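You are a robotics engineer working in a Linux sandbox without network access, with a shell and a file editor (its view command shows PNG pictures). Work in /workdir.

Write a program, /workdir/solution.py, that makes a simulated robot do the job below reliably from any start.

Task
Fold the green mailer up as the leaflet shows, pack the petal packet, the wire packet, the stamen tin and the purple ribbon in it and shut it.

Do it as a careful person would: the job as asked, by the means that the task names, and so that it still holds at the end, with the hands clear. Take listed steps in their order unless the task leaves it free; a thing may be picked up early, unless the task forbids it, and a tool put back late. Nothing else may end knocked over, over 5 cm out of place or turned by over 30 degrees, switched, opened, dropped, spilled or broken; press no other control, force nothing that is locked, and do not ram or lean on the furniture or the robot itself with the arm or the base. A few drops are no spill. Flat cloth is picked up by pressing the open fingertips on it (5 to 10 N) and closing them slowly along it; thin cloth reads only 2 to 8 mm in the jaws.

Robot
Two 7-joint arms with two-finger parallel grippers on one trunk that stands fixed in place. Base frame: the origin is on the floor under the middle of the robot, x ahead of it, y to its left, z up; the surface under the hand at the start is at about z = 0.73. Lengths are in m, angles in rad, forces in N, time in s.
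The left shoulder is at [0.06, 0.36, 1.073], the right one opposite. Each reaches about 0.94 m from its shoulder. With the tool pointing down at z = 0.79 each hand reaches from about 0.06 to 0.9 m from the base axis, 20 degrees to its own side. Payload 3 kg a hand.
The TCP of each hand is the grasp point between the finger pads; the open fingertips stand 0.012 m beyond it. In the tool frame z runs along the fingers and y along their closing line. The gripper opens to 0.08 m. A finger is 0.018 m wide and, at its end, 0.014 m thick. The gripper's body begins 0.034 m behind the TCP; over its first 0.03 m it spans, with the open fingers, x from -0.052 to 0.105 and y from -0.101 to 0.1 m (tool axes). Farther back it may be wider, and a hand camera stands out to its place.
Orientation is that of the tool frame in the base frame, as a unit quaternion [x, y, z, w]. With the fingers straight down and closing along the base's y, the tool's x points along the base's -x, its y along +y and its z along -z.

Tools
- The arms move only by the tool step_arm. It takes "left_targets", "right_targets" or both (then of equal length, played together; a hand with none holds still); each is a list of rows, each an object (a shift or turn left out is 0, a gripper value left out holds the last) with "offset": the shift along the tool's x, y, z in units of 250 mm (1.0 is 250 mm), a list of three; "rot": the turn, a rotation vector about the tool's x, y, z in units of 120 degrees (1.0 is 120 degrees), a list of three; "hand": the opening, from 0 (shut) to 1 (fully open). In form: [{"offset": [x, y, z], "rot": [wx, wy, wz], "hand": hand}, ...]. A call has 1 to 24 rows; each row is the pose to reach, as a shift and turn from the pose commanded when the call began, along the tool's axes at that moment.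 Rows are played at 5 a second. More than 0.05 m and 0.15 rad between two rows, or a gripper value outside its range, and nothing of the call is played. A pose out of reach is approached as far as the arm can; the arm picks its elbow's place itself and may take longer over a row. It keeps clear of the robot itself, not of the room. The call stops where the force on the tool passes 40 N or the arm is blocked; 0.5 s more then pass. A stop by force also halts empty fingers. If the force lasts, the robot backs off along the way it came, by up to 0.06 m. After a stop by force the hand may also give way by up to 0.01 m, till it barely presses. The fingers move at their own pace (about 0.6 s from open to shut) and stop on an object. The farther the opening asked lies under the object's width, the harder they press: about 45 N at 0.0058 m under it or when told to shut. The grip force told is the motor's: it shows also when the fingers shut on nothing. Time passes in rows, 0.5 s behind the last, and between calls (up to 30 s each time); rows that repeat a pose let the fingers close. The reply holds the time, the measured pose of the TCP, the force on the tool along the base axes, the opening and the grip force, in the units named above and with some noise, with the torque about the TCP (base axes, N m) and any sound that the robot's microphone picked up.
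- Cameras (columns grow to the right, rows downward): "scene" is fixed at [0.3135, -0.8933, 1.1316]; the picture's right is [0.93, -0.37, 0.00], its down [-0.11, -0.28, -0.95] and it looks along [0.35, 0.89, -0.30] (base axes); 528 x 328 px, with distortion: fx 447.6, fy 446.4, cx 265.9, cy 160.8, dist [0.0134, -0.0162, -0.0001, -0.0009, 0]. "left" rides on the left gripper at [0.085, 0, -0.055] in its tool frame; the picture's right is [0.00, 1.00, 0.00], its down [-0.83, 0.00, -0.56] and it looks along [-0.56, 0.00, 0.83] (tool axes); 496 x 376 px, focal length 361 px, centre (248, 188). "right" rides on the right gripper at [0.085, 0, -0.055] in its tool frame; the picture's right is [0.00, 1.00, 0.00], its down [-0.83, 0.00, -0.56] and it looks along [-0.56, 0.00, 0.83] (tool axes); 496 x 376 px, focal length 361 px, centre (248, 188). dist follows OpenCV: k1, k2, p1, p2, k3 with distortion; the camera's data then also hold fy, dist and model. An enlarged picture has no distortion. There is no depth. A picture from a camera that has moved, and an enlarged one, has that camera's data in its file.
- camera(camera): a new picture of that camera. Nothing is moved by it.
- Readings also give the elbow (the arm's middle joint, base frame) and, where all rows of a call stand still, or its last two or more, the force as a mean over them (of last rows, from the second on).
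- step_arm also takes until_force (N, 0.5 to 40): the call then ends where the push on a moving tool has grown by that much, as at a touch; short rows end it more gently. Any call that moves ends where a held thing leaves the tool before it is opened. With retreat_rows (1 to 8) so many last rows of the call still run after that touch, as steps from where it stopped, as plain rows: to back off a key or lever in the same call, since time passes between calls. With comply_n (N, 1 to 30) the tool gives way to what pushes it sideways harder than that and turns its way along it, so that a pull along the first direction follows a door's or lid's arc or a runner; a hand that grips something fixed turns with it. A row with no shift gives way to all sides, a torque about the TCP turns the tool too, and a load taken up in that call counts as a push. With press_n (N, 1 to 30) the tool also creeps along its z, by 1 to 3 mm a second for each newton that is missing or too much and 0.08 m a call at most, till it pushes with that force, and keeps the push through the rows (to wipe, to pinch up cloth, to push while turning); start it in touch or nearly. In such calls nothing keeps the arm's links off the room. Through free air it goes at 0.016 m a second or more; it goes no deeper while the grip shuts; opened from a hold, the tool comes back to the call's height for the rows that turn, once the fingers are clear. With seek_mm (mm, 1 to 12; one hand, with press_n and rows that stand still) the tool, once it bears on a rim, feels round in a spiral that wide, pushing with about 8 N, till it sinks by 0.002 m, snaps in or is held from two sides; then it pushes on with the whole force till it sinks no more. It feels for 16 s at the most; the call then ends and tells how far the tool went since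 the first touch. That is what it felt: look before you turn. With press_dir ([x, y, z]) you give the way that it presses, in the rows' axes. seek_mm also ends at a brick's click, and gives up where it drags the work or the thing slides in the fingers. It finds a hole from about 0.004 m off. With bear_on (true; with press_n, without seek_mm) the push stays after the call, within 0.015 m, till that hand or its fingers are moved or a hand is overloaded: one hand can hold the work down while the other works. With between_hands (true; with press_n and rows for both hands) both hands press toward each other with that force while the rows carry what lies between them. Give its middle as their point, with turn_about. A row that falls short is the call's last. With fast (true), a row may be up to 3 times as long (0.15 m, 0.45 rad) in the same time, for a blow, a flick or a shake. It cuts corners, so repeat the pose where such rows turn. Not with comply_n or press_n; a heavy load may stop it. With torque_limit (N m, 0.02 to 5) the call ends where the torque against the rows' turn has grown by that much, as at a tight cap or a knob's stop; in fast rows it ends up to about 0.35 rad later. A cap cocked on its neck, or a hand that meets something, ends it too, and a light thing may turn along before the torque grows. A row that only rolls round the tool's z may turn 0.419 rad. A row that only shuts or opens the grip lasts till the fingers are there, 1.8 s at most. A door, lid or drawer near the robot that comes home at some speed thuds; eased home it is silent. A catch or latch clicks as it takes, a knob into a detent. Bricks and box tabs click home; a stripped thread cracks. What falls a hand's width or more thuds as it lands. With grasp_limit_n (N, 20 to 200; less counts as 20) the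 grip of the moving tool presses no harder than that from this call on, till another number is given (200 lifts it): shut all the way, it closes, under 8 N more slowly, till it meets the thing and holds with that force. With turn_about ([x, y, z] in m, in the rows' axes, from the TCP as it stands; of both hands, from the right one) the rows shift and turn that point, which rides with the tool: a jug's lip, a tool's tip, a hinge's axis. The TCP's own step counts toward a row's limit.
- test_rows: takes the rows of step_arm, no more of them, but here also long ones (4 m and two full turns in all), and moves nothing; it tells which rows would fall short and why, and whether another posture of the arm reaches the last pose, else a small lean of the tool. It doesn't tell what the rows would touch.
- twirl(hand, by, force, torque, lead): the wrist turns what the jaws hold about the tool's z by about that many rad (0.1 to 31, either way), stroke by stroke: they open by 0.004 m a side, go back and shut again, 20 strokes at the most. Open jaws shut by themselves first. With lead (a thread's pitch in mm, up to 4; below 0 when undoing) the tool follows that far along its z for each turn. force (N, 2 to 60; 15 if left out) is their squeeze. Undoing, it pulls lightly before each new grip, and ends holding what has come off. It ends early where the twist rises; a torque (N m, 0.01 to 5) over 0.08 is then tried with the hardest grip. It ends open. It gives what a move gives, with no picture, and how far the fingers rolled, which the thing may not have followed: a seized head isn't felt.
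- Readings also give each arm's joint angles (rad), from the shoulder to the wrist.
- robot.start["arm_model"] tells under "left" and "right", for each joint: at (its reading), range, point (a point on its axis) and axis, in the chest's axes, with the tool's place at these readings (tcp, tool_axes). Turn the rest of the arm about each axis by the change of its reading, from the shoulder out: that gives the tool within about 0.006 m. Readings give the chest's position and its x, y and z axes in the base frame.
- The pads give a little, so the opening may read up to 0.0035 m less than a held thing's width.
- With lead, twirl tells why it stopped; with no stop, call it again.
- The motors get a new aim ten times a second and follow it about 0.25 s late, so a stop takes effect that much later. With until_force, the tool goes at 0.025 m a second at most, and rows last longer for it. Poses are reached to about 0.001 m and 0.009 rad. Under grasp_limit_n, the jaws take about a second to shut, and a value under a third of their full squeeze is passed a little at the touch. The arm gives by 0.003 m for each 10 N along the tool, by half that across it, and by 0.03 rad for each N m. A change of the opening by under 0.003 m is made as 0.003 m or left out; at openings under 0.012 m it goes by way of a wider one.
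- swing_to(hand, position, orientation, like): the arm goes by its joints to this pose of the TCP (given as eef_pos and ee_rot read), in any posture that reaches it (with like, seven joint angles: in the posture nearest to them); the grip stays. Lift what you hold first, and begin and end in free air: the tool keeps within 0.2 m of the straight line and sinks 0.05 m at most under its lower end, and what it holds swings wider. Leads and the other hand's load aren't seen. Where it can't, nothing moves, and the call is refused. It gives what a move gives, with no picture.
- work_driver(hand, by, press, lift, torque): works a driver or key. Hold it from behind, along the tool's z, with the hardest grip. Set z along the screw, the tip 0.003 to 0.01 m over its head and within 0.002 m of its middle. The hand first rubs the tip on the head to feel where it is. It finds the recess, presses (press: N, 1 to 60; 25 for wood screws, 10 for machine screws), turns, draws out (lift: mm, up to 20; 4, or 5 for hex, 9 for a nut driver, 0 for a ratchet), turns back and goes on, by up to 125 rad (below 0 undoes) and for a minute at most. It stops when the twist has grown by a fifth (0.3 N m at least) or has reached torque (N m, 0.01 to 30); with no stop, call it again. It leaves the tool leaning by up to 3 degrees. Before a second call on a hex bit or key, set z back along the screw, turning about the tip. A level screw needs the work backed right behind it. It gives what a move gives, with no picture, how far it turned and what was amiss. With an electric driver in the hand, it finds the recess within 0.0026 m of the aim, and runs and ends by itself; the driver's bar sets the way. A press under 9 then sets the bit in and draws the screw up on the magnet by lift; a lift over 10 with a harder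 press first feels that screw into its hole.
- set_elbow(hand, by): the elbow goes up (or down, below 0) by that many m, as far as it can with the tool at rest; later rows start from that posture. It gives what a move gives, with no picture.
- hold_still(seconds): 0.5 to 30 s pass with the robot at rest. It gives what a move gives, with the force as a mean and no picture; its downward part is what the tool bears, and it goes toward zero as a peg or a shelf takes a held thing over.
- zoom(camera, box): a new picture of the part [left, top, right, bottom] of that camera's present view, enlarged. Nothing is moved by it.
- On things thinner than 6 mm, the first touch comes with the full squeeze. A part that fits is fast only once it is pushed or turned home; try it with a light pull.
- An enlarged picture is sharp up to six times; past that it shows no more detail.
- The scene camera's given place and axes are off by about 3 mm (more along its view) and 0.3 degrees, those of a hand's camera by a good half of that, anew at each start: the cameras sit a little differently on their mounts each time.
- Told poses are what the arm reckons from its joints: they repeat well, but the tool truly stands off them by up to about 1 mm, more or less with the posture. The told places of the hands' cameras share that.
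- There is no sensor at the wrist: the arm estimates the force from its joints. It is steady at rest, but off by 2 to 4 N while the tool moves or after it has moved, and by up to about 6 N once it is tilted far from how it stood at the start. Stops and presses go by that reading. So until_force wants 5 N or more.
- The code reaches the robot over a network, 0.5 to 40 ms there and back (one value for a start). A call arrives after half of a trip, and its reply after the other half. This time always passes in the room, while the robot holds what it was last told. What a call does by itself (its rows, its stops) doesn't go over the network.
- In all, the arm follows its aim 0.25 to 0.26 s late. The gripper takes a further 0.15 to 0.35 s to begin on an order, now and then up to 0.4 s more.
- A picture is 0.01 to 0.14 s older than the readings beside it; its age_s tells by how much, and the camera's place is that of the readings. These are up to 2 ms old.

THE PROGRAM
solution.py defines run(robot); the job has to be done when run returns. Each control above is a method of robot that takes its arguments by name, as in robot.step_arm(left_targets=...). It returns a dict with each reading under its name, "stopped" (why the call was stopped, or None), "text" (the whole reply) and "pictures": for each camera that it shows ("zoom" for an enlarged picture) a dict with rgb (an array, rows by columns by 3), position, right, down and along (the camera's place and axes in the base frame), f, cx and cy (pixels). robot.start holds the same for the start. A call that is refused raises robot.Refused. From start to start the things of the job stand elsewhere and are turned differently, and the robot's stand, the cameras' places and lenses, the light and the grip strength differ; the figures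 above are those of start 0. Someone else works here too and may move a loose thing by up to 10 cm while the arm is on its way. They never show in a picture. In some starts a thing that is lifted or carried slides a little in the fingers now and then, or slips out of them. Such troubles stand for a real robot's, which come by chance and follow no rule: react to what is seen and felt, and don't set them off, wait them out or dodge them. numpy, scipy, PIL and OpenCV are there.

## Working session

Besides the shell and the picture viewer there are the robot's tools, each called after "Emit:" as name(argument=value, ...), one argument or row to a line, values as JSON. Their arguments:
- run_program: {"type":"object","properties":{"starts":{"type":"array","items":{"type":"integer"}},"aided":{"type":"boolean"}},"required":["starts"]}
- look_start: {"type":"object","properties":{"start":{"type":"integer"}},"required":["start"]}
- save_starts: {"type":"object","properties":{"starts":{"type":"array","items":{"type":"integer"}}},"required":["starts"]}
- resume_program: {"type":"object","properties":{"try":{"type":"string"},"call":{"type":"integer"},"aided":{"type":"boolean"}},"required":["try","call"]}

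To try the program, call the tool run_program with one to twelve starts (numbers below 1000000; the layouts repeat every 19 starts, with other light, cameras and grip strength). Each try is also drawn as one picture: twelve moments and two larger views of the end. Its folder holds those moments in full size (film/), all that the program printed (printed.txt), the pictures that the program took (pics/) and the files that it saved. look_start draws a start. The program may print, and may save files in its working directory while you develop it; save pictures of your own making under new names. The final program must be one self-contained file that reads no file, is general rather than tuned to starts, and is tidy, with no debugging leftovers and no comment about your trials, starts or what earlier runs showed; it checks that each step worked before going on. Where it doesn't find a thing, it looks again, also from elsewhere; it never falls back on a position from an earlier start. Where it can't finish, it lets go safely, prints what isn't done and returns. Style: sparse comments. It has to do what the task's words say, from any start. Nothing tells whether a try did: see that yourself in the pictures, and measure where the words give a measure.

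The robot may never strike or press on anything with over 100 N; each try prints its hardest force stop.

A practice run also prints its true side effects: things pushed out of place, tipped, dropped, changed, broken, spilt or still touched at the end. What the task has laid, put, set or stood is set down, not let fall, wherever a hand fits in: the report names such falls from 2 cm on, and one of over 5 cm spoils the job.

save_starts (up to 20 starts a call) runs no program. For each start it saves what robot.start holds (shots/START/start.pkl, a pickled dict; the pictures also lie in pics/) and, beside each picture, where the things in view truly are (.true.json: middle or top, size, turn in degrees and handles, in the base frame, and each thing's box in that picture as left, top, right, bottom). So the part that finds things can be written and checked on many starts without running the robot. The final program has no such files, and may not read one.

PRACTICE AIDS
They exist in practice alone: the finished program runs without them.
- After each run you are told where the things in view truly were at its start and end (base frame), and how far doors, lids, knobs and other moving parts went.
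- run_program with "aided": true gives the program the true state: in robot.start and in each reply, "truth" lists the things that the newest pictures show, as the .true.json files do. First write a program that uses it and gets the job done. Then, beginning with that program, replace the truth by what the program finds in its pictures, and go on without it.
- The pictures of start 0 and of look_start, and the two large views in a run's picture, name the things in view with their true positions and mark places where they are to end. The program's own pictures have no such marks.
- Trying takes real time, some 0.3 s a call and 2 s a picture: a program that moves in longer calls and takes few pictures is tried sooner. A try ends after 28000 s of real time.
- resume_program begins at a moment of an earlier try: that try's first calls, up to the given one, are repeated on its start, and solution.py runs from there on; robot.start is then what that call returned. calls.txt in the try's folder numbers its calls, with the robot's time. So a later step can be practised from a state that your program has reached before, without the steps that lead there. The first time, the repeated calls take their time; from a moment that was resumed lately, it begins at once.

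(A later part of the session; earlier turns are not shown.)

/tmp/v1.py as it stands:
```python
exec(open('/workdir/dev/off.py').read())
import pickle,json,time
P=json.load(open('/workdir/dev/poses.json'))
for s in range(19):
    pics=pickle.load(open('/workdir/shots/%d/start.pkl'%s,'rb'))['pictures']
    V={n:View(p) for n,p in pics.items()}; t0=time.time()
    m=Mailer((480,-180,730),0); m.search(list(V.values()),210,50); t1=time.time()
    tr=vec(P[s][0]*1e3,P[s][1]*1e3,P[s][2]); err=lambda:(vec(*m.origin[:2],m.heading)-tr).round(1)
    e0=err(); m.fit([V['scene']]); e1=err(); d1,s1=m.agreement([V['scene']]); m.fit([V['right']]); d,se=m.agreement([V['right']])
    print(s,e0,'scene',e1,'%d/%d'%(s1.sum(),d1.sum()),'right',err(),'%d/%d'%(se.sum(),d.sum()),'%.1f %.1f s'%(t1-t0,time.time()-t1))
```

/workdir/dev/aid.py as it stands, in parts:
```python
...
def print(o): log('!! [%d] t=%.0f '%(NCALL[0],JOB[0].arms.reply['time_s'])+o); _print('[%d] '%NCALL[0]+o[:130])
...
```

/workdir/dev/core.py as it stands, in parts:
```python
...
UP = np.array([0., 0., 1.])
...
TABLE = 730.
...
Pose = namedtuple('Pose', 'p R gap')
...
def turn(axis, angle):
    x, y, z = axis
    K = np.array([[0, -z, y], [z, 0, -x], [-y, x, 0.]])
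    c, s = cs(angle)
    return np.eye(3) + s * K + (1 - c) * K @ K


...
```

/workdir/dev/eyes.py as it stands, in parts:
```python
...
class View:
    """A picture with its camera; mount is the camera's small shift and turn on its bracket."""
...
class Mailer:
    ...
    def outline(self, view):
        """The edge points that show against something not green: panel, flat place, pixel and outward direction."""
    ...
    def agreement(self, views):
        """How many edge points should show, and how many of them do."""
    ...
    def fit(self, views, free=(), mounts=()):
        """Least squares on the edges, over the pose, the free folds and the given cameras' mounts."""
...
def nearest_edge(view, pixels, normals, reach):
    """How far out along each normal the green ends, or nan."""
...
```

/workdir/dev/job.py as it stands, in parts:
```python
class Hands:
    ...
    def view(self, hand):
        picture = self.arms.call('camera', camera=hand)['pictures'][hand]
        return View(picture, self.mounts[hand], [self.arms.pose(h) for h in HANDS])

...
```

```bash
cd /workdir; cat dev/eyes.py
```

```text
def flat_map():
    """Which panel lies at each mm of the flat blank."""
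    index = np.full((600, 600), -1, np.int32)
    for i, panel in enumerate(PANELS.values()):
        cv2.fillPoly(index, [np.round(panel.outline[:, ::-1] + 300).astype(np.int32)], i)
    return index


FLAT = flat_map()


def panel_at(points):
    u, v = np.clip(points[..., :2] + 300.5, 0, 599).astype(int).T
    return FLAT[u, v]


def rim_samples():
    """Points along the panels' edges: panel, place, outward direction and whether the edge is a cut one."""
    samples = []
    for i, panel in enumerate(PANELS.values()):
        for a, b in zip(panel.outline, np.roll(panel.outline, -1, 0)):
            length = np.linalg.norm(b - a)
            out = vec(b[1] - a[1], a[0] - b[0], 0) / length
            out *= np.sign(out[:2] @ (a - panel.outline.mean(0)))
            n = max(1, round(length / 6))
            samples += [(i, vec(*(a + (b - a) * t), 0), out) for t in (np.arange(n) + .5) / n]
    panel, point, out = map(np.array, zip(*samples))
    return panel, point, out, panel_at(point + 4 * out) < 0


RIM_PANEL, RIM_POINT, RIM_OUT, RIM_CUT = rim_samples()


class View:
    """A picture with its camera; mount is the camera's small shift and turn on its bracket."""

    def __init__(self, picture, mount=None, hands=()):
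        self.told = vec(*picture['position']) * 1e3, np.array([picture[k] for k in ('right', 'down', 'along')])
        self.f, self.centre = picture['f'], vec(picture['cx'], picture['cy']) - .5
        self.mount = np.zeros(6) if mount is None else mount
        rgb = cv2.GaussianBlur(picture['rgb'].astype(np.float32), (0, 0), .7)
        pixels = rgb[::4, ::4].reshape(-1, 3)
        grey = pixels[(pixels.min(1) > np.maximum(60, .72 * pixels.max(1))) & (pixels.max(1) < 250)]
        if len(grey) > 200:
            rgb /= np.median(grey / grey.mean(1, keepdims=True), 0)
        self.rgb = rgb
        red, green, blue = cv2.split(rgb)
        self.tint = green - red
        self.green = np.clip((np.minimum(self.tint, 2 * (green - blue)) / (green + red + 12) - .05) / .07, 0, 1)
        self.clear = np.pad(np.ones(np.subtract(red.shape, 10), np.uint8), 5)
        position, axes = self.camera()
        for block in (block for pose in hands for block in hand_blocks(pose)):
            if ((block - position) @ axes[2]).min() > 10:
                hull = cv2.convexHull(self.project(block).astype(np.int32))
                cv2.fillConvexPoly(self.clear, hull, 0)
                cv2.polylines(self.clear, [hull], True, 0, 8)

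    def camera(self):
        position, axes = self.told
        return position + self.mount[:3] @ axes, Rotation.from_rotvec(self.mount[3:] / 573).as_matrix() @ axes

    def project(self, points):
        position, axes = self.camera()
        d = (points - position) @ axes.T
        return self.f * d[..., :2] / np.maximum(d[..., 2:], 1) + self.centre

    def on_level(self, pixels, z):
        position, axes = self.camera()
        rays = np.insert((pixels - self.centre) / self.f, 2, 1, -1) @ axes
        return position + rays * (z - position[2]) / np.minimum(rays[..., 2:], -1e-3)

    def shows(self, pixels):
        """Whether these pixels are in the picture and clear of the hands."""
        rows, columns = self.clear.shape
        return self.clear[pixels[..., 1].clip(0, rows - 1).astype(int), pixels[..., 0].clip(0, columns - 1).astype(int)] > 0


def sample(image, pixels):
    return ndimage.map_coordinates(image, np.moveaxis(pixels[..., ::-1], -1, 0), order=1, mode='nearest')


class Mailer:
    def __init__(self, origin, heading):
        self.origin, self.heading = vec(*origin), heading
        self.folds = dict.fromkeys(list(PANELS)[1:], 0.)

    @property
    def axes(self):
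        return turn(UP, self.heading)

    def frames(self):
        R, t = map(np.array, zip(*panel_frames(self.folds).values()))
        return self.axes @ R, self.origin + t @ self.axes.T

    def outline(self, view):
        """The edge points that show against something not green: panel, flat place, pixel and outward direction."""
        R, t = self.frames()
        eye, turned = view.camera()[0], R[RIM_PANEL]
        points = np.einsum('nij,nj->ni', turned, RIM_POINT) + t[RIM_PANEL]
        rays = (points - eye) / np.linalg.norm(points - eye, axis=1, keepdims=True)
        facing, out = (rays * turned[:, :, 2]).sum(1), np.einsum('nij,nj->ni', turned, RIM_OUT)
        lift = -np.sign(facing)[:, None] * CARD / 2
        points += lift * turned[:, :, 2]
        across = np.cross(np.cross(turned[:, :, 2], out), rays)
        across *= np.sign((across * out).sum(1, keepdims=True)) / (np.linalg.norm(across, axis=1, keepdims=True) + 1e-9)
        hidden, backed = np.zeros((2, len(points)), bool)
        for i in range(len(R)):
            a = (eye - t[i]) @ R[i]
            for probe, flags, depth in ((points - across, hidden, 1), (points + 4 * across, backed, 9)):
                b = (probe - t[i]) @ R[i]
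                s = a[2] / (a[2] - b[:, 2] + 1e-9)
                flags |= (s > 0) & (s < depth) & (panel_at(a + s[:, None] * (b - a)) == i) & (RIM_PANEL != i)
        pixels = view.project(points)
        brown = RIM_CUT & ((out * rays).sum(1) < -.55)
        keep = ~hidden & (~backed | brown) & (abs(facing) > .06) & view.shows(pixels)
        normals = (view.project(points + across) - pixels)[keep]
        return (RIM_PANEL[keep], (RIM_POINT + lift * UP)[keep], pixels[keep],
                normals / np.linalg.norm(normals, axis=1, keepdims=True))

    def agreement(self, views):
        """How many edge points should show, and how many of them do."""
        due = seen = 0
        for view in views:
            _, _, pixels, normals = self.outline(view)
            due += len(pixels)
            seen += np.isfinite(nearest_edge(view, pixels, normals, 2.5)).sum()
        return due, seen

    def search(self, views, reach, swing):
        """Moves the model to where most of it lies on green."""
        R, t = self.frames()
        inner = (RIM_POINT - 7 * RIM_OUT)[::4]
        points = np.einsum('nij,nj->ni', R[RIM_PANEL[::4]], inner) + t[RIM_PANEL[::4]] - self.origin
        images = [cv2.GaussianBlur(view.green, (0, 0), 3) for view in views]
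        best = vec(0, 0, 0)
        for reach, swing, step in ((reach, swing, 14), (15, 6, 3)):
            steps = np.arange(-reach, reach + 1, step)
            shifts = np.stack(np.meshgrid(steps + best[0], steps + best[1], [0]), -1).reshape(-1, 1, 3)
            scores = []
            for angle in np.arange(-swing, swing + 1, step * .4) + best[2]:
                score = 0
                for view, image in zip(views, images):
                    pixels = view.project(self.origin + shifts + points @ turn(UP, angle).T)
                    score += np.where(view.shows(pixels), sample(image, pixels), .6).sum(1)
                scores.append((score.max(), *shifts[score.argmax(), 0, :2], angle))
            best = vec(*max(scores)[1:])
        self.origin, self.heading = self.origin + (*best[:2], 0), self.heading + best[2]

    def loose(self):
        """The folds that may give: all but those of a side that lies flat or is locked."""
        firm = [side + ' ' + part for side in HANDS for part in LOCKED
                if self.folds[side + ' outer'] > 85 or self.folds[side + ' outer'] < 8 and 'ear' not in part]
        return [name for name in self.folds if name not in firm]

    def scan(self, views, name):
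        """Tries a fold at all its angles, or a side in all its states, and keeps the best; the expected wins a tie."""
        side, _, part = name.partition(' ')
        if part == 'outer':
            states = [(a, a / 12, a / 12) for a in range(0, 75, 5)] + [(a, 35, 70) for a in range(35, 75, 5)]
            options = [{side + ' ' + n: a for n, a in zip(LOCKED, state)} for state in states + [LOCKED.values()]]
        else:
            options = [{name: a} for a in range(-72 if part == 'back ear' else -8, 121, 4)]
        before, scores = self.folds, []
        for option in options:
            self.folds = before | option
            due, seen = self.agreement(views)
            scores.append(seen - .35 * due - .04 * abs(option[name] - before[name]))
        self.folds = before | options[int(np.argmax(scores))]

    def refound(self, views, doubtful):
        """The mailer as the views show it, looked for ever farther from where it was; None if they don't."""
        for reach, swing in ((0, 0), (28, 11), (140, 45)):
            box = deepcopy(self)
            if reach:
                box.search(views, reach, swing)
            box.fit(views)
            for name in doubtful:
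                box.scan(views, name)
            box.fit(views, box.loose())
            due, seen = box.agreement(views)
            if seen > max(50, .8 * due):
                return box

    def fit(self, views, free=(), mounts=()):
        """Least squares on the edges, over the pose, the free folds and the given cameras' mounts."""
        first = np.r_[self.origin[:2], self.heading, [self.folds[name] for name in free], np.ravel(mounts)]
        centre, slack = first.copy(), np.full(len(first), 4.)
        centre[3 + len(free):], slack[3 + len(free):] = 0, .3

        def adopt(x):
            self.origin, self.heading = vec(*x[:2], self.origin[2]), x[2]
            self.folds.update(zip(free, x[3:]))
            for mount, values in zip(mounts, x[3 + len(free):].reshape(-1, 6)):
                mount[:] = values

        def misses(x):
            adopt(x)
            R, t = self.frames()
            return np.concatenate([
                ((view.project(np.einsum('nij,nj->ni', R[panel], flat) + t[panel]) - edges) * normals).sum(1)
                for view, panel, flat, edges, normals in matches])

        x = first
        for reach in (10, 8, 6, 4, 3, 3):
            matches = []
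            for view in views:
                panel, flat, pixels, normals = self.outline(view)
                offset = nearest_edge(view, pixels, normals, reach)
                ok = ~np.isnan(offset)
                matches.append((view, panel[ok], flat[ok], (pixels + offset[:, None] * normals)[ok], normals[ok]))
            miss = misses(x)
            slopes = np.array([misses(x + .01 * e) - miss for e in np.eye(len(x))]).T * 100
            weights = 1 / (1 + (miss / (.35 * reach)) ** 2)
            x = x - np.linalg.solve(slopes.T * weights @ slopes + np.diag(1 / slack ** 2),
                                    slopes.T * weights @ miss + (x - centre) / slack ** 2)
            adopt(x)


def nearest_edge(view, pixels, normals, reach):
    """How far out along each normal the green ends, or nan."""
    steps = np.arange(-reach - 2, reach + 2.1, .5)
    line = pixels[:, None] + steps[:, None] * normals[:, None]
    green, tint = sample(view.green, line), sample(view.tint, line)
    fall = tint[:, 2:-6] - tint[:, 6:-2]
    peak = (fall >= np.roll(fall, 1, 1)) & (fall >= np.roll(fall, -1, 1)) & (green[:, :-8] - green[:, 8:] > .5)
    peak[:, [0, -1]] = False
    best = np.where(peak, abs(steps[4:-4]), 99).argmin(1).clip(1, fall.shape[1] - 2)
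    rows = np.arange(len(best))
    a, b, c = (fall[rows, best + k] for k in (-1, 0, 1))
    return np.where(peak.any(1), steps[best + 4] + .25 * (a - c) / np.minimum(a - 2 * b + c, -1e-3), np.nan)


Sighting = namedtuple('Sighting', 'misfit centre yaw size')
COMPASS = np.array(cs(np.arange(0, 360, 15))).T


def blobs(view, item):
    """The outlines of the patches in an item's colour."""
    hue, saturation, value = cv2.split(cv2.cvtColor(view.rgb, cv2.COLOR_RGB2HSV))
    low, high = item.hues
    mask = (((hue - low) % 360 < high - low) & (saturation > item.saturation) & (value > 14)).astype(np.uint8)
    mask = cv2.morphologyEx(cv2.morphologyEx(mask, cv2.MORPH_OPEN, np.ones((3, 3))), cv2.MORPH_CLOSE, np.ones((5, 5)))
    outlines = cv2.findContours(mask, cv2.RETR_EXTERNAL, cv2.CHAIN_APPROX_NONE)[0]
    return [o[:, 0].astype(float) for o in sorted(outlines, key=cv2.contourArea)[-3:] if cv2.contourArea(o) > 100]


def sight(view, item):
    """Fits the item's shape, lying flat or on its side, to the patches of its colour; None if it fits none."""
    length, width, height = item.size
    if length == width:
        shape = np.array([(*p, height / 2 - depth) for p in COMPASS * length / 2 for depth in (0, item.band)])
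    else:
        shape = np.array([vec(*signs) * (vec(*item.size) / 2 - bevel) for signs in product((1, -1), repeat=3)
                          for bevel in 1.5 * (1 - np.eye(3))])
    found = []
    for outline, order in product(blobs(view, item), ([0, 1, 2], [0, 2, 1])):
        extreme = outline[(outline @ COMPASS.T).argmax(0)]
        whole, size = view.shows(extreme), vec(*item.size)[order]
        level = TABLE + CARD + size[2] / 2
        ground = view.on_level(outline, level)[:, :2]
        if whole.sum() < 8 or np.ptp(ground, axis=0).max() > 3 * length:
            continue

        def misses(x):
            pixels = view.project(x[:3] + shape[:, order] @ turn(UP, x[3]).T)
            return ((pixels @ COMPASS.T).max(0) - (extreme * COMPASS).sum(1) - 1)[whole]

        for yaw in (0,) if size[0] == size[1] else range(0, 360 if item.band < height else 180, 60):
            guess, slack = vec(*ground.mean(0), level, yaw), vec(99, 99, 3, 180)
            fit = least_squares(misses, guess, bounds=(guess - slack, guess + slack), max_nfev=20)
            scale = np.linalg.norm(fit.x[:3] - view.camera()[0]) / view.f
            misfit = scale * np.sqrt(2 * fit.cost / whole.sum()) + 1 - whole.mean() + (size[2] != height)
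            found.append(Sighting(misfit, fit.x[:3], fit.x[3], size))
    return min((s for s in found if s.misfit < 4), key=lambda s: s.misfit, default=None)
```

```bash
cd /workdir; sed -n 195,250p runs/079_start25/log.txt | cut -c1-200; echo; dev/ev 079_start23 | tail -25
```

```text
== [186] t=352 hold the tray
    twisted right[-0.1, 0.3, 0.3, 2.6, 1.1, 0.2, -2.4]
[187]   grip_front t=355 R[0,1,2] off(0.5,-1.5,-0.1) 
    twisted right[-0.1, 0.3, 0.3, 2.6, 1.1, 0.2, -2.4]
[188]   grip_front t=357 R[1,0,1]w2.7/44N off(-0.4,-1.2,0.1) 
    twisted right[-0.1, 0.3, 0.3, 2.6, 1.1, 0.2, -2.4]
[189]   take_hold t=358 R[0,0,0]w2.7/43N off(-0.4,-1.2,0.1) 
    q l[-0.1,0.0,0.6,2.2,0.3,0.8,-1.2]e(0.1,0.1,0.1|0.29)
    swung left[-0.1, 0.0, 0.6, 2.2, 0.3, 0.8, -1.2]e(0.1,0.1,0.1|0.29)
[192] LOOK 23 153/173 (511,-218,0.1) front=89 err(-0.5,1.4,0.2) 
== [192] t=360 fold the left back ear
[193]   fold_back_ear t=363 L[2,6,5]w0.0/33N R[-1,0,0]w2.7/44N off(-0.2,-1.8,0.1) 
[195]   fold_back_ear t=371 L[-1,2,1] R[0,0,1]w2.7/44N off(0.9,-2.5,-0.6) lbe=152
[196]   fold_back_ear t=375 L[0,0,2] R[0,1,0]w2.7/43N off(0.6,-2.1,-0.4) lbe=156
    twisted left[1.0, 0.6, -0.1, 2.1, 1.1, -0.2, -0.7]
[197]   fold_back_ear t=378 L[-2,0,0] R[0,0,1]w2.7/44N off(0.5,-1.8,-0.2) lbe=89
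    q l[1.6,0.0,-1.0,2.2,0.4,0.8,-1.2]e(-0.4,-0.2,0.2|0.12)
    swung left[1.1, 0.0, -0.5, 2.2, 0.4, 0.8, -1.2]e(0.3,0.3,-0.4|0.08)
[200] LOOK 24 147/174 (511,-218,0.2) lbe=89 err(0.0,1.5,0.3) 
== [200] t=384 fold the left front ear
[201]   fold_front_ear t=388 L[-1,2,1] R[0,2,2]w2.7/43N off(0.0,-1.5,-0.3) 
[202]   fold_front_ear t=391 L[-1,2,-2] R[0,1,1]w2.7/44N off(-0.3,-1.3,-0.1) lfe=147
[204]   fold_front_ear t=399 L[0,0,-1] R[0,0,1]w2.7/43N off(0.0,-1.7,-0.3) lfe=86
    q l[1.1,0.0,-0.5,2.2,0.4,0.8,-1.2]e(0.3,-0.2,0.2|0.34)
    swung left[1.1, 0.0, -0.5, 2.2, 0.4, 0.8, -1.2]e(-0.1,-0.1,-0.3|0.34)
[207] LOOK 25 158/181 (511,-218,0.2) lfe=86 err(-0.2,1.5,0.2) 
== [207] t=405 lock the left side
    twisted left[0.9, 0.6, -0.3, 2.2, 1.5, 0.6, -0.7]
[208]   raise_side t=409 L[-1,1,0]w0.0/34N R[0,0,0]w2.7/44N off(0.1,-1.6,-0.2) 
    twisted right[-0.3, 0.3, 0.3, 2.6, 1.2, 0.5, -2.7]
[209]   raise_side t=411 L[-1,1,0]w0.0/33N R[0,0,-1]w2.7/43N off(0.8,-7.8,-0.5) tilt13 
    twisted left[1.0, 0.6, -0.3, 2.1, 1.5, 0.6, -0.6]
[210]   raise_side t=412 L[-1,1,-1]w0.0/33N R[1,0,0]w2.7/44N off(0.7,-7.8,-0.4) tilt13 
    twisted left[1.0, 0.6, -0.3, 2.1, 1.4, 0.6, -0.6]
    twisted right[-0.1, 0.3, 0.3, 2.6, 1.1, 0.2, -2.4]
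[211]   raise_side t=414 L[-1,3,0]w0.0/34N R[0,0,0]w2.7/44N off(0.9,-1.8,-0.6) lo=26 lt=9 li=8
    twisted left[1.1, 0.6, -0.3, 2.0, 1.3, 0.5, -0.2]
[212]   raise_side t=417 L[0,3,1]w0.0/33N R[-1,0,1]w2.7/43N off(0.7,-1.9,-0.5) lfe=89 lo=82 lt=8
[213]   lock_side t=421 L[0,0,0] R[0,2,0]w2.7/43N off(0.3,-1.1,-0.2) lo=89 lt=98 li=50
    > 214 stopped in row 5 (left hand): the held thing left the tool; the commanded pose is now the measured one
[215]   seat_tabs t=424 L[-3,0,5]w16.4/9N R[0,1,2]w2.7/44N off(0.6,-1.6,-0.4) lo=90 lt=73 li=98 TAB 80.2/90.4/72.8 w16.4
    > 216 stopped in row 3 (left hand): the held thing left the tool; the commanded pose is now the measured one
[217]   seat_tabs t=427 L[-1,-2,5]w11.3/3N R[1,2,2]w2.7/43N off(0.6,-1.3,-0.4) lt=70 li=107 TAB 86.9/89.7/69.8 w11.3
[218]   seat_tabs t=430 L[-2,-1,6]w11.8/37N R[3,2,1]w2.7/43N off(1.0,-1.5,-0.2) lt=73 TAB 90.0/89.9/72.7 w11.8
    > 219 heard: click, click
[219]   seat_tabs t=432 L[-1,0,3]e(0.4,-0.4,1.6|0.1) R[-2,1,2]w2.7/44N off(0.2,-1.4,-0.1) lt=80 li=99 TAB 88.8/89.6/80.4 w12.2
[220]   press t=433 L[-1,-1,11] R[-1,1,2]w2.7/44N off(0.3,-1.4,-0.2)  TAB 88.8/89.6/80.4 w12.2
[221]   press t=434 L[1,-3,12] R[-1,1,2]w2.7/44N off(0.2,-1.4,-0.2)  TAB 88.8/89.5/80.5 w12.2
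[222]   press t=435 L[1,-3,13] R[-1,1,3]w2.7/43N off(0.2,-1.4,-0.2) lt=84 li=96 TAB 88.8/89.5/83.8 w12.2
[223]   press t=435 L[0,-3,17] R[-1,2,2]w2.7/44N off(0.2,-1.4,-0.2) lt=87 li=93 TAB 88.8/89.5/86.7 w12.2
[224]   seat_tabs t=436 L[-1,1,3] R[-2,2,3]w2.7/43N off(0.2,-1.3,-0.2)  TAB 88.8/89.5/87.1 w12.2
[225]   seat_tabs t=438 L[0,1,0] R[0,0,0]w2.7/44N off(0.8,-2.3,-0.5)  TAB 88.8/89.5/87.1 w30.2
    > 226 left hand out of reach, approached as far as the arm can: row 2 (row 2: the arm would meet the other arm; short by 0.04 m and 0.0 rad)
    > 227 left hand out of reach, approached as far as the arm can: row 1 (row 1: the arm would meet the other arm; short by 0.039 m and 0.0 rad)
    > 228 left hand out of reach, approached as far as the arm can: row 1 (row 1: the arm would meet the other arm; short by 0.039 m and 0.0 rad)
    > 229 left hand out of reach, approached as far as the arm can: row 1 (row 1: the arm would meet the other arm; short by 0.039 m and 0.0 rad)

== [35] t=48 fold the front wall
[49] LOOK 12 493/504 (557,-101,-9.0) front=74 err(-0.4,0.5,-0.2) 
== [49] t=77 crease the back wall
[70] LOOK 13 435/452 (514,-200,-0.7) front=30 back=51 err(-0.9,-0.0,0.0) 
== [70] t=126 fold the front wall
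[84] LOOK 14 440/461 (516,-200,-1.7) front=83 lfe=-5 rfe=-5 err(-0.3,0.1,0.3) 
== [84] t=155 fold the back wall
[105] LOOK 15 388/415 (513,-199,-2.1) front=68 back=98 lbe=-40 rbe=-40 err(-0.6,1.2,-0.1) 
== [105] t=202 None
== [105] t=202 hold the tray
[111] LOOK 16 147/167 (514,-219,-0.7) front=88 err(0.9,1.4,-0.6) 
== [111] t=214 fold the right back ear
[119] LOOK 17 177/195 (512,-219,-0.3) back=87 lw=-3 rbe=87 err(-0.5,0.8,-0.2) 
== [119] t=237 fold the right front ear
[125] LOOK 18 184/210 (512,-219,-0.3) rfe=86 err(-0.4,1.2,-0.2) 
== [125] t=256 lock the right side
[148] LOOK 19 137/160 (510,-216,-0.1) ro=77 rt=31 ri=66 err(-2.1,3.2,-0.1) 
== [148] t=301 lock the right side
[185] LOOK 20 131/154 (510,-213,-0.0) ro=84 err(-1.7,2.4,-0.1) rfe:84/90
== [185] t=365 lock the right side
[223] LOOK 21 136/146 (509,-210,-0.2) rfe=90 ro=90 rt=88 ri=92 err(-0.4,2.5,-0.2) 
== [223] t=427 lock the right side
[262] LOOK 22 130/141 (507,-207,-0.6) ro=90 err(-0.2,2.5,-0.5) 
== [262] t=489 lock the right side
!! [264] t=492 Stopped (could not lock the right side). Not done: folding the tray, packing, shutting the lid.
```

```bash
cd /workdir; grep -n "" runs/079_start23/log.txt | sed -n '/== \[125\]/,/== \[185\]/p' | grep -v twisted | cut -d: -f2- | cut -c1-170 | head -60; dev/ev 079_start35 | tail -12
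```

```text
== [125] t=256 lock the right side
[126]   raise_side t=260 L[-1,-1,4]w2.8/24N R[0,0,1]w0.0/19N off(0.3,-1.1,0.1) 
[127]   raise_side t=262 L[-1,0,0]w2.8/24N R[0,0,1]w0.0/19N off(1.0,1.9,0.1) tilt11 front=82 lo=4 lt=2 li=2
[128]   raise_side t=263 L[-1,1,-1]w2.8/24N R[1,0,-3]w0.0/19N off(0.8,2.9,-0.0) tilt11 ro=5 rt=3 ri=2
[129]   raise_side t=265 L[-2,0,4]w2.8/25N R[1,0,-2]w0.0/19N off(0.9,-1.2,0.2) front=88 lo=1 ro=28 rt=8 ri=7
[130]   raise_side t=268 L[-1,0,4]w2.8/25N R[-2,-1,-1]w0.0/19N off(1.2,-0.9,0.5) ro=85
[131]   lock_side t=272 L[0,-3,3]w2.8/25N R[0,2,1] off(0.9,-1.5,0.3) rfe=89 ro=89 rt=98 ri=49
[132]   seat_tabs t=274 L[-1,-1,3]w2.8/24N R[-1,1,5]e(-0.0,0.9,2.7|1.0)w21.4/16N off(0.7,-1.4,0.3) rt=84 ri=80 TAB 73.5/90.0/84.0 w21.4
[133]   seat_tabs t=275 L[0,-1,3]w2.8/25N R[-1,2,6]w13.9/6N off(0.9,-1.0,0.3) rt=72 ri=102 TAB 83.1/89.4/71.7 w13.9
[134]   seat_tabs t=278 L[1,1,3]w2.8/24N R[0,-1,6]w15.5/14N off(1.1,-0.9,0.0) rt=70 ri=105 TAB 85.2/89.6/70.1 w15.5
    > 135 stopped in row 5 (right hand): the held thing left the tool; the commanded pose is now the measured one
[136]   seat_tabs t=281 L[-1,-1,1]w2.8/24N R[0,-3,6] off(0.4,-0.6,0.3) ro=90 ri=108 TAB 86.9/90.1/69.2 w12.1
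[137]   press t=282 L[0,-1,0]w2.8/25N R[1,-2,18] off(0.4,-0.5,0.4)  TAB 86.9/89.8/69.8 w12.1
[138]   seat_tabs t=283 L[-1,0,1]w2.8/25N R[-1,-3,6] off(0.4,-0.4,0.3)  TAB 87.0/90.1/69.7 w12.1
[139]   seat_tabs t=286 L[0,2,2]w2.8/24N R[1,-3,7]w15.2/11N off(0.8,-0.3,0.1)  TAB 87.5/89.8/69.6 w15.2
    > 140 stopped in row 5 (right hand): the held thing left the tool; the commanded pose is now the measured one
    > 141 heard: click, click
[141]   seat_tabs t=288 L[-1,0,2]w2.8/24N R[3,-1,2]e(1.5,0.2,2.4|0.1) off(0.2,-0.0,0.4) back=88 rt=81 ri=99 TAB 88.8/90.3/80.6 w12.1
[142]   press t=290 L[-1,-1,1]w2.8/25N R[3,-1,10] off(-0.1,-0.0,0.2) rt=82 TAB 89.1/90.3/82.4 w12.1
[143]   press t=290 L[-1,-1,1]w2.8/24N R[6,-1,16] off(-0.1,-0.1,0.2) rt=89 ri=92 TAB 89.9/90.1/88.9 w12.1
[144]   seat_tabs t=291 L[-1,0,1]w2.8/24N R[1,-1,5] off(-0.1,-0.2,0.2)  TAB 89.9/90.0/88.9 w12.1
[145]   seat_tabs t=294 L[-1,0,0]w2.8/24N R[0,0,-2] off(-0.2,-0.0,0.2)  TAB 88.7/89.5/87.7 w30.1
    q r[0.4,-0.2,-0.7,2.3,0.2,1.0,-1.9]e(0.5,-0.0,-0.1|0.19)
    swung right[-0.4, -0.1, 0.0, 2.3, 0.3, 1.1, -2.1]e(-0.3,-0.2,-0.3|0.18)
[148] LOOK 19 137/160 (510,-216,-0.1) ro=77 rt=31 ri=66 err(-2.1,3.2,-0.1) 
== [148] t=301 lock the right side
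[149]   catch_side t=306 L[-1,1,0]w2.8/24N R[-1,0,1] off(2.3,-2.8,0.3) 
[150]   catch_side t=310 L[-3,3,1]e(0.3,1.7,-0.2|0.4)w2.8/25N R[2,-3,0] off(2.3,-1.6,0.4) rbe=90
[151]   lock_side t=311 L[-1,0,0]w2.8/25N R[2,1,-1] off(1.8,-3.1,0.1) 
[152]   seat_tabs t=313 L[-2,2,0]e(0.4,1.6,-0.3|0.4)w2.8/24N R[2,-3,0]e(0.0,-0.7,1.4|0.4) off(2.3,-1.5,0.3)  TAB 88.8/90.4/87.7 w18.6
[153]   seat_tabs t=315 L[-2,4,0]w2.8/24N R[2,-3,1]e(1.1,-1.0,1.4|0.3) off(2.6,-1.6,0.6)  TAB 88.8/90.4/87.7 w13.0
[154]   seat_tabs t=318 L[-2,5,1]w2.8/25N R[0,-5,0]w13.3/2N off(2.3,-1.3,0.3)  TAB 90.0/90.4/88.5 w13.3
    > 155 stopped in row 2 (right hand): the held thing left the tool; the commanded pose is now the measured one
[156]   seat_tabs t=322 L[-2,2,0]w2.8/24N R[2,-1,1] off(2.5,-0.7,0.2)  TAB 89.9/90.4/88.5 w12.4
[157]   press t=323 L[-1,2,0]w2.8/24N R[2,-2,12] off(2.6,-0.7,0.1)  TAB 89.9/90.4/88.5 w12.4
[158]   seat_tabs t=323 L[-2,2,0]w2.8/24N R[0,-1,2] off(2.6,-0.7,0.1)  TAB 89.9/90.4/88.5 w12.4
[159]   seat_tabs t=326 L[-1,4,1]w2.8/24N R[1,-4,2]e(1.0,-1.3,1.3|0.6)w14.3/4N off(2.6,-0.4,-0.0)  TAB 89.9/89.8/88.5 w14.3
    > 160 stopped in row 5 (right hand): the held thing left the tool; the commanded pose is now the measured one
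[161]   seat_tabs t=329 L[0,0,0]w2.8/25N R[-1,-1,4]e(0.5,-0.9,1.5|0.3) off(2.6,-0.3,0.1)  TAB 89.0/89.5/87.6 w12.7
[162]   press t=330 L[0,0,-1]w2.8/25N R[1,-1,11] off(2.5,-0.3,0.2)  TAB 89.9/90.4/88.8 w12.7
[163]   press t=331 L[-1,0,0]w2.8/25N R[2,-1,14] off(2.5,-0.3,0.2)  TAB 89.9/90.4/89.0 w12.7
[164]   seat_tabs t=331 L[-1,0,0]w2.8/25N R[-1,-1,4]e(0.4,-0.5,1.5|0.4) off(2.4,-0.1,0.1)  TAB 89.9/90.0/89.0 w12.7
[165]   seat_tabs t=334 L[0,3,0]w2.8/24N R[1,-2,4]w14.6/9N off(2.6,0.3,0.0)  TAB 90.0/89.6/89.1 w14.6
    > 166 stopped in row 6 (right hand): the held thing left the tool; the commanded pose is now the measured one
[167]   seat_tabs t=337 L[-1,0,0]w2.8/24N R[0,-1,2]e(0.4,-0.2,1.5|0.2) off(2.0,-0.1,0.1)  TAB 88.8/90.3/87.9 w12.7
[168]   press t=338 L[0,-1,0]w2.8/24N R[0,1,12] off(2.0,-0.1,0.1)  TAB 89.6/90.0/88.7 w12.7
[169]   press t=339 L[0,-1,-1]w2.8/24N R[1,2,14] off(2.0,-0.1,0.1)  TAB 89.9/90.3/89.1 w12.7
[170]   seat_tabs t=340 L[-1,0,0]w2.8/25N R[-1,0,4] off(1.9,0.2,0.1)  TAB 89.9/90.2/89.1 w12.7
[171]   seat_tabs t=343 L[0,3,0]w2.8/24N R[2,-3,4]w15.5/12N off(2.2,0.5,-0.2)  TAB 90.0/89.8/89.2 w15.5
    > 172 stopped in row 6 (right hand): the held thing left the tool; the commanded pose is now the measured one
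[173]   seat_tabs t=346 L[-1,1,0]w2.8/25N R[3,-1,1]e(1.1,-0.0,1.3|0.5) off(1.6,0.3,0.1)  TAB 88.8/90.0/88.0 w12.1
[174]   press t=347 L[-1,0,0]w2.8/24N R[4,1,11] off(1.6,0.3,0.1)  TAB 89.4/90.4/88.6 w12.1
[175]   seat_tabs t=348 L[-2,1,0]w2.8/25N R[3,0,3]e(0.9,0.2,1.2|0.3) off(1.4,0.3,0.1)  TAB 89.4/90.2/88.6 w12.1
[176]   seat_tabs t=351 L[0,4,1]w2.8/25N R[1,-3,3]e(0.8,-0.5,1.6|1.0)w16.4/15N off(1.4,0.6,-0.5)  TAB 90.0/89.9/89.3 w16.4
    > 177 stopped in row 6 (right hand): the held thing left the tool; the commanded pose is now the measured one
[178]   seat_tabs t=354 L[-1,0,0]w2.8/25N R[2,0,4]e(0.7,-0.0,1.4|0.2) off(0.9,0.3,0.0)  TAB 88.8/89.9/88.1 w11.5
[179]   press t=355 L[-1,0,0]w2.8/25N R[3,1,12] off(0.6,0.4,0.1)  TAB 90.0/89.8/89.4 w11.5
[180]   press t=356 L[-1,-1,0]w2.8/25N R[3,1,15] off(0.6,0.5,0.1)  TAB 90.0/90.0/89.4 w11.5
[181]   seat_tabs t=356 L[-1,0,0]w2.8/25N R[3,0,3] off(0.6,0.4,0.1)  TAB 90.0/89.8/89.4 w11.5
[182]   seat_tabs t=358 L[-1,0,0]w2.8/25N R[0,1,-2] off(0.8,0.2,0.1)  TAB 88.8/89.5/88.2 w29.5
== [150] t=273 fold the right front ear
[156] LOOK 20 185/213 (512,-228,0.1) rfe=86 err(-0.9,-1.0,-0.0) 
== [156] t=293 lock the right side
[192] LOOK 21 139/169 (510,-226,-0.2) ro=78 rt=31 ri=66 err(-2.1,0.5,-0.0) rfe:84/90
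== [192] t=354 lock the right side
[231] LOOK 22 135/156 (510,-225,-0.2) rfe=90 ro=90 rt=88 ri=92 err(-1.0,0.4,0.2) 
== [231] t=414 lock the right side
[270] LOOK 23 136/153 (509,-225,-0.4) ro=90 err(-0.9,0.5,0.1) 
== [270] t=474 lock the right side
[309] LOOK 24 134/151 (508,-224,-0.4) ro=90 err(-0.7,0.3,0.0) 
== [309] t=535 lock the right side
!! [311] t=538 Stopped (could not lock the right side). Not done: folding the tray, packing, shutting the lid.
```

```bash
cd /workdir; cat dev/v1.py dev/off.py dev/dry.py; ls runs/079_start23 | head -80 | tr '\n' ' '
```

```text
exec(open('/workdir/dev/off.py').read())
import pickle,glob,time,sys
def load(run,n): return pickle.load(open('/workdir/runs/%s/snap%02d.pkl'%(run,n),'rb'))
def err(box,s):
    c,h=s['pose']; d=turn(UP,-h)[:2,:2]@(box.origin[:2]-c); return '(%.1f,%.1f,%.2f)'%(*d,box.heading-h)
def calibrate(run,use=range(6)):
    s=load(run,1); mounts={h:np.zeros(6) for h in HANDS}
    views=[View(p,mounts[h]) for i,(h,p) in enumerate(s['pics']) if i in use]
    c,h=s['pose']; box=Mailer((c[0]+4,c[1]-3,TABLE),h+1)
    box.fit(views); e0=err(box,s)
    box.fit(views,(),list(mounts.values()))
    return box,mounts,e0,s,views
def overlay(box,view,scale=1):
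    im=cv2.resize(np.clip(view.rgb[...,::-1]*1.3,0,255).astype(np.uint8),None,fx=scale,fy=scale,interpolation=cv2.INTER_CUBIC)
    panel,_,px,nr=box.outline(view); hit=~np.isnan(nearest_edge(view,px,nr,2.5))
    for p,k in zip(px,hit): cv2.circle(im,tuple(np.round((p+.5)*scale-.5).astype(int).tolist()),1,(0,255,255) if k else (0,0,255),-1)
    return im
def tile(ims,n,f='/tmp/s.png'):
    H=max(i.shape[0] for i in ims); W=max(i.shape[1] for i in ims); ims=[np.pad(i,((0,H-i.shape[0]),(0,W-i.shape[1]),(0,0))) for i in ims]
    while len(ims)%n: ims.append(0*ims[0])
    cv2.imwrite(f,np.vstack([np.hstack(ims[i:i+n]) for i in range(0,len(ims),n)]))
import sys; sys.path.insert(0,'/workdir/dev')
import geo,kin
exec(open('/workdir/dev/core.py').read()); exec(open('/workdir/dev/model.py').read()); exec(open('/workdir/dev/eyes.py').read())
SH={'front':'front','back':'back','lid':'lid','tuck':'tuck'}
for s in HANDS:
    for a,b in(('front ear','fe'),('back ear','be'),('wing','wing'),('outer','out'),('top','top'),('inner','in')): SH[s+' '+a]=s[0]+b
def G(f): return {SH[k]:v for k,v in f.items()}
def sweep(tag,steps,lim=6): geo.sweep(tag,[(l,p,G(f),o) for l,p,f,o in steps],lim)
def draw(poses,f,**k): geo.draw(poses,G(f),**k)
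reach=kin.reach
def mir(p): return Pose(MIRROR@p.p,MIRROR@p.R@MIRROR,p.gap)
# dry run of Job strokes: records poses in the mailer frame
exec(open('/workdir/dev/off.py').read())
def say(*a): pass
def zoom_on(*a): pass
exec(open('/workdir/dev/job.py').read())
class Dry(Arms):
    def __init__(s):
        s.aim={'left':Pose(vec(-100,300,250),DOWN,80),'right':Pose(vec(-50,-200,250),DOWN,80)}; s.log=[]; s.sounds=Always(); s.reply={'left_finger_force':0,'right_finger_force':0}
    def pose(s,h): return s.aim[h]._replace(gap=max(3,s.aim[h].gap))
    def force(s,h): return vec(0,0,0)
    def wait(s,t): pass
    def move(s,ways,step=45.,**k):
        plan={h:s.rows(h,w,max(step,20)) for h,w in ways.items()}; n=max(map(len,plan.values()))
        for i in range(n):
            for h,r in plan.items(): s.aim[h]=r[min(i,len(r)-1)]
            s.log.append((dict(s.aim),list(plan)))
class Always(list):
    def __contains__(s,x): return True
def dry():
    j=Job.__new__(Job); j.arms=Dry(); j.box=Mailer((0,0,0),0); j.side='right'; j.press=lambda *a,**k:None; return j
def rec(j,f,*a,**k):
    j.arms.log=[]; f(*a,**k); return j.arms.log
def extent(log):
    best=(-999,)
    for aim,moving in log:
        for h in moving:
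            geo.MIRRORED[0]=False
            for k,X in geo.cloud(aim[h]).items():
                X=X[X[:,2]<270]
                if len(X):
                    e=X[:,0]-.5*X[:,2]; i=e.argmax()
                    if e[i]>best[0]: best=(round(e[i]),k,X[i].round().tolist())
    return best
def pairs(log,n=3):
    out=[(a['left'] if 'left' in m else None,a['right'] if 'right' in m else None) for a,m in log]; return out[::n]+out[-1:]
calls.txt film film.png log.txt pics printed.txt snap01.pkl snap02.pkl snap03.pkl snap04.pkl snap05.pkl snap06.pkl snap07.pkl snap08.pkl snap09.pkl snap10.pkl snap11.pkl snap12.pkl snap13.pkl snap14.pkl snap15.pkl snap16.pkl snap17.pkl snap18.pkl snap19.pkl snap20.pkl snap21.pkl snap22.pkl solution.py state019.pkl state035.pkl state049.pkl state070.pkl state084.pkl state105.pkl state111.pkl state119.pkl state125.pkl state148.pkl state185.pkl state223.pkl state262.pkl 
```

```bash
cd /workdir; grep -n "" runs/079_start35/log.txt | sed -n '/== \[156\]/,/== \[192\]/p' | grep -v twisted | cut -d: -f2- | cut -c1-170 | tail -42; for s in 25 30; do head -260 runs/079_start$s/log.txt | grep -E "heard|^==|LOOK" | tail -16 | cut -c1-140; done
```

```text
== [156] t=293 lock the right side
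[157]   raise_side t=297 L[1,1,7]w3.0/21N R[-2,1,1]w0.0/17N off(0.7,1.2,-0.1) 
[158]   raise_side t=298 L[0,0,-2]w3.0/22N R[-3,1,1]w0.0/16N off(2.0,4.1,-0.1) tilt11 front=82 lo=2 lt=3 li=3
[159]   raise_side t=300 L[0,-1,-1]w3.0/21N R[-2,0,-3]w0.0/17N off(2.2,5.0,-0.1) tilt11 ro=4 rt=2
[160]   raise_side t=302 L[0,1,3]e(0.7,-0.2,2.1|0.2)w3.0/21N R[-1,-1,0]w0.0/17N off(2.1,1.5,0.1) front=88 lo=1 lt=1 ro=26 rt=10 ri=9
[161]   raise_side t=304 L[0,1,3]e(0.7,-0.2,2.0|0.2)w3.0/22N R[-2,-1,0]w0.0/17N off(2.1,1.5,0.1) rfe=89 ro=84 rt=7 ri=6
[162]   lock_side t=308 L[1,-2,2]e(0.6,-0.6,2.0|0.1)w3.0/22N R[0,3,3] off(1.7,0.9,-0.1) ro=89 rt=98 ri=49
[163]   seat_tabs t=310 L[2,-5,2]w3.0/22N R[-4,5,5]w21.0/10N off(1.5,-0.2,-0.1) rt=85 ri=80 TAB 74.4/88.9/85.4 w21.0
[164]   seat_tabs t=312 L[1,-5,3]w3.0/21N R[-3,4,6]w15.2/9N off(1.5,-0.2,-0.1) rt=74 ri=98 TAB 81.3/89.2/74.0 w15.2
[165]   seat_tabs t=314 L[1,-5,2]w3.0/22N R[-1,5,5]w14.0/6N off(1.3,-0.1,-0.1) rt=72 ri=101 TAB 83.0/89.4/72.0 w14.0
[166]   seat_tabs t=317 L[3,-4,2]w3.0/21N R[-2,4,7]w15.8/10N off(1.3,-0.0,-0.1) rt=70 ri=105 TAB 84.7/89.5/70.4 w15.8
    > 167 stopped in row 5 (right hand): the held thing left the tool; the commanded pose is now the measured one
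[168]   seat_tabs t=319 L[2,-4,0]w3.0/22N R[-3,4,8] off(1.3,0.7,-0.1) ri=108 TAB 87.2/89.7/69.8 w11.5
[169]   press t=320 L[2,-4,1]w3.0/22N R[0,3,16] off(1.3,0.7,-0.1)  TAB 87.2/89.7/69.9 w11.5
[170]   press t=321 L[2,-4,0]w3.0/21N R[0,3,19] off(1.3,0.7,-0.1)  TAB 87.1/89.7/69.9 w11.5
[171]   seat_tabs t=322 L[1,-3,0]w3.0/22N R[-2,5,8] off(1.3,0.7,-0.1)  TAB 87.2/89.7/69.8 w11.5
[172]   seat_tabs t=325 L[3,-2,0]w3.0/22N R[-1,2,6]w15.0/7N off(1.5,0.9,-0.2)  TAB 87.7/89.8/69.7 w15.0
    > 173 stopped in row 5 (right hand): the held thing left the tool; the commanded pose is now the measured one
[174]   seat_tabs t=328 L[1,-2,0]w3.0/21N R[1,0,7] off(0.9,0.8,-0.4)  TAB 87.9/89.8/69.6 w12.0
[175]   press t=329 L[2,-4,-2]w3.0/22N R[-2,0,19] off(0.8,0.8,-0.3)  TAB 87.8/89.8/69.7 w12.0
[176]   seat_tabs t=330 L[1,-2,0]w3.0/22N R[-2,2,7] off(0.8,0.8,-0.3)  TAB 87.8/89.8/69.6 w12.0
[177]   seat_tabs t=332 L[2,-1,0]w3.0/21N R[0,1,7]w15.5/8N off(1.0,0.8,-0.5)  TAB 88.0/89.8/69.6 w15.5
    > 178 stopped in row 6 (right hand): the held thing left the tool; the commanded pose is now the measured one
[179]   seat_tabs t=335 L[1,-2,1]w3.0/21N R[-2,1,6] off(0.8,0.8,-0.3)  TAB 88.0/89.8/69.6 w12.0
[180]   press t=336 L[1,-3,0]w3.0/21N R[-2,0,17] off(0.8,0.8,-0.3)  TAB 88.0/90.0/69.4 w12.0
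[181]   seat_tabs t=337 L[1,-3,0]w3.0/22N R[-3,2,7] off(0.8,0.8,-0.3)  TAB 88.0/89.8/69.6 w12.0
[182]   seat_tabs t=339 L[2,0,1]w3.0/22N R[-1,0,8]w16.0/9N off(0.9,0.8,-0.4) ri=110 TAB 88.7/89.9/69.3 w16.0
    > 183 heard: click, click
    > 183 stopped in row 6 (right hand): the held thing left the tool; the commanded pose is now the measured one
[184]   seat_tabs t=342 L[0,0,1]w3.0/22N R[2,1,5] off(0.1,0.8,-0.4) ro=90 rt=80 ri=99 TAB 88.8/90.2/80.4 w11.8
[185]   press t=343 L[1,-1,0]w3.0/22N R[3,2,13] off(0.2,0.7,-0.4) rt=83 ri=97 TAB 90.0/90.1/83.4 w11.8
[186]   press t=344 L[0,-1,1]w3.0/22N R[3,0,15] off(0.2,0.8,-0.4) rt=89 ri=92 TAB 90.0/90.4/88.7 w11.8
[187]   press t=345 L[0,-1,0]w3.0/22N R[4,1,18] off(0.2,0.8,-0.4)  TAB 90.0/90.4/88.9 w11.8
[188]   seat_tabs t=346 L[0,0,0]w3.0/22N R[0,1,3] off(0.2,0.8,-0.5)  TAB 89.8/89.7/88.7 w11.8
[189]   seat_tabs t=347 L[1,0,0]w3.0/21N R[0,1,0] off(0.6,0.8,-0.2)  TAB 88.8/89.5/87.7 w29.7
    q r[0.4,-0.2,-0.7,2.3,0.2,1.0,-2.0]e(-0.8,-0.4,0.1|0.19)
    swung right[-0.4, -0.1, 0.1, 2.3, 0.3, 1.1, -2.1]e(0.3,0.2,-0.4|0.19)
[192] LOOK 21 139/169 (510,-226,-0.2) ro=78 rt=31 ri=66 err(-2.1,0.5,-0.0) rfe:84/90
== [192] t=354 lock the right side
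[149] LOOK 19 183/203 (513,-219,-0.1) back=86 rbe=87 err(-0.6,1.5,0.1) 
== [149] t=282 fold the right front ear
[155] LOOK 20 192/216 (512,-220,-0.0) rfe=86 err(-0.6,1.2,0.1) 
== [155] t=302 lock the right side
    > 172 heard: click, click
[180] LOOK 21 143/158 (512,-218,-0.1) back=90 ro=90 rt=88 ri=92 err(-0.4,1.7,0.3) 
== [180] t=346 None
[186] LOOK 22 427/474 (512,-218,-0.1)  err(-0.3,1.6,-0.1) 
== [186] t=352 hold the tray
[192] LOOK 23 153/173 (511,-218,0.1) front=89 err(-0.5,1.4,0.2) 
== [192] t=360 fold the left back ear
[200] LOOK 24 147/174 (511,-218,0.2) lbe=89 err(0.0,1.5,0.3) 
== [200] t=384 fold the left front ear
[207] LOOK 25 158/181 (511,-218,0.2) lfe=86 err(-0.2,1.5,0.2) 
== [207] t=405 lock the left side
    > 219 heard: click, click
[119] LOOK 17 151/185 (512,-218,0.1) back=88 rbe=87 rw=9 err(0.7,-0.7,0.2) lid:-4/1
== [119] t=233 fold the right front ear
[125] LOOK 18 189/211 (513,-218,0.0) rfe=84 rw=1 err(1.4,-0.6,0.1) 
== [125] t=252 lock the right side
    > 137 heard: click, click
[145] LOOK 19 135/153 (512,-217,-0.3) rfe=90 ro=90 rt=88 ri=92 err(0.9,0.5,-0.1) 
== [145] t=289 None
[150] LOOK 20 387/470 (512,-217,0.2)  err(0.7,0.5,0.2) 
== [150] t=294 hold the tray
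[155] LOOK 21 160/186 (512,-219,0.2) front=89 err(0.2,-1.1,0.1) 
== [155] t=300 fold the left back ear
[163] LOOK 22 148/180 (512,-218,0.3) lbe=89 err(-0.1,-0.7,0.2) 
== [163] t=325 fold the left front ear
[170] LOOK 23 158/180 (512,-219,0.3) lfe=86 err(0.3,-1.1,0.3) 
== [170] t=346 lock the left side
    > 180 heard: click, click
```

```bash
cd /workdir; cat > dev/v1.py <<'E'
exec(open('/workdir/dev/off.py').read())
import pickle,glob,time,sys
def load(run,n): return pickle.load(open(glob.glob('/workdir/runs/%s/snap%02d.pkl'%(run,n))[0],'rb'))
def views_of(s): return [View(p,m,[Pose(*h) for h in hs]) for p,m,hs in s['views']]
def box_of(t):
    b=Mailer(t[0],t[1]); b.folds=dict(t[2]); return b
def true_box(s):
    b=Mailer((*s['pose'][0],TABLE),s['pose'][1]); b.folds.update(s['folds']); return b
def err(box,s):
    c,h=s['pose']; d=turn(UP,-h)[:2,:2]@(box.origin[:2]-c); return '(%.1f,%.1f,%.2f)'%(*d,box.heading-h)
def overlay(box,view,scale=1):
    im=cv2.resize(np.clip(view.rgb[...,::-1]*1.3,0,255).astype(np.uint8),None,fx=scale,fy=scale,interpolation=cv2.INTER_CUBIC)
    if box is None: return im
    panel,_,px,nr=box.outline(view); hit=~np.isnan(nearest_edge(view,px,nr,2.5))
    for p,k in zip(px,hit): cv2.circle(im,tuple(np.round((p+.5)*scale-.5).astype(int).tolist()),1,(0,255,255) if k else (0,0,255),-1)
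    return im
def tile(ims,n,f='/tmp/s.png'):
    H=max(i.shape[0] for i in ims); W=max(i.shape[1] for i in ims); ims=[np.pad(i,((0,H-i.shape[0]),(0,W-i.shape[1]),(0,0))) for i in ims]
    while len(ims)%n: ims.append(0*ims[0])
    cv2.imwrite(f,np.vstack([np.hstack(ims[i:i+n]) for i in range(0,len(ims),n)]))
E
cat > /tmp/a.py <<'E'
exec(open('/workdir/dev/v1.py').read())
s=load('079_start23',19); v=views_of(s)
b=box_of(s['got']); t=true_box(s); print(t.agreement(v), b.agreement(v)); t.fit(v); print(t.agreement(v),err(t,s))
tile([overlay(b,v[0],2)[100:,150:850],overlay(t,v[0],2)[100:,150:850]],2)
E
python3 /tmp/a.py
```

```text
(151, np.int64(126)) (160, np.int64(137))
(151, np.int64(137)) (0.4,2.5,-0.19)
```

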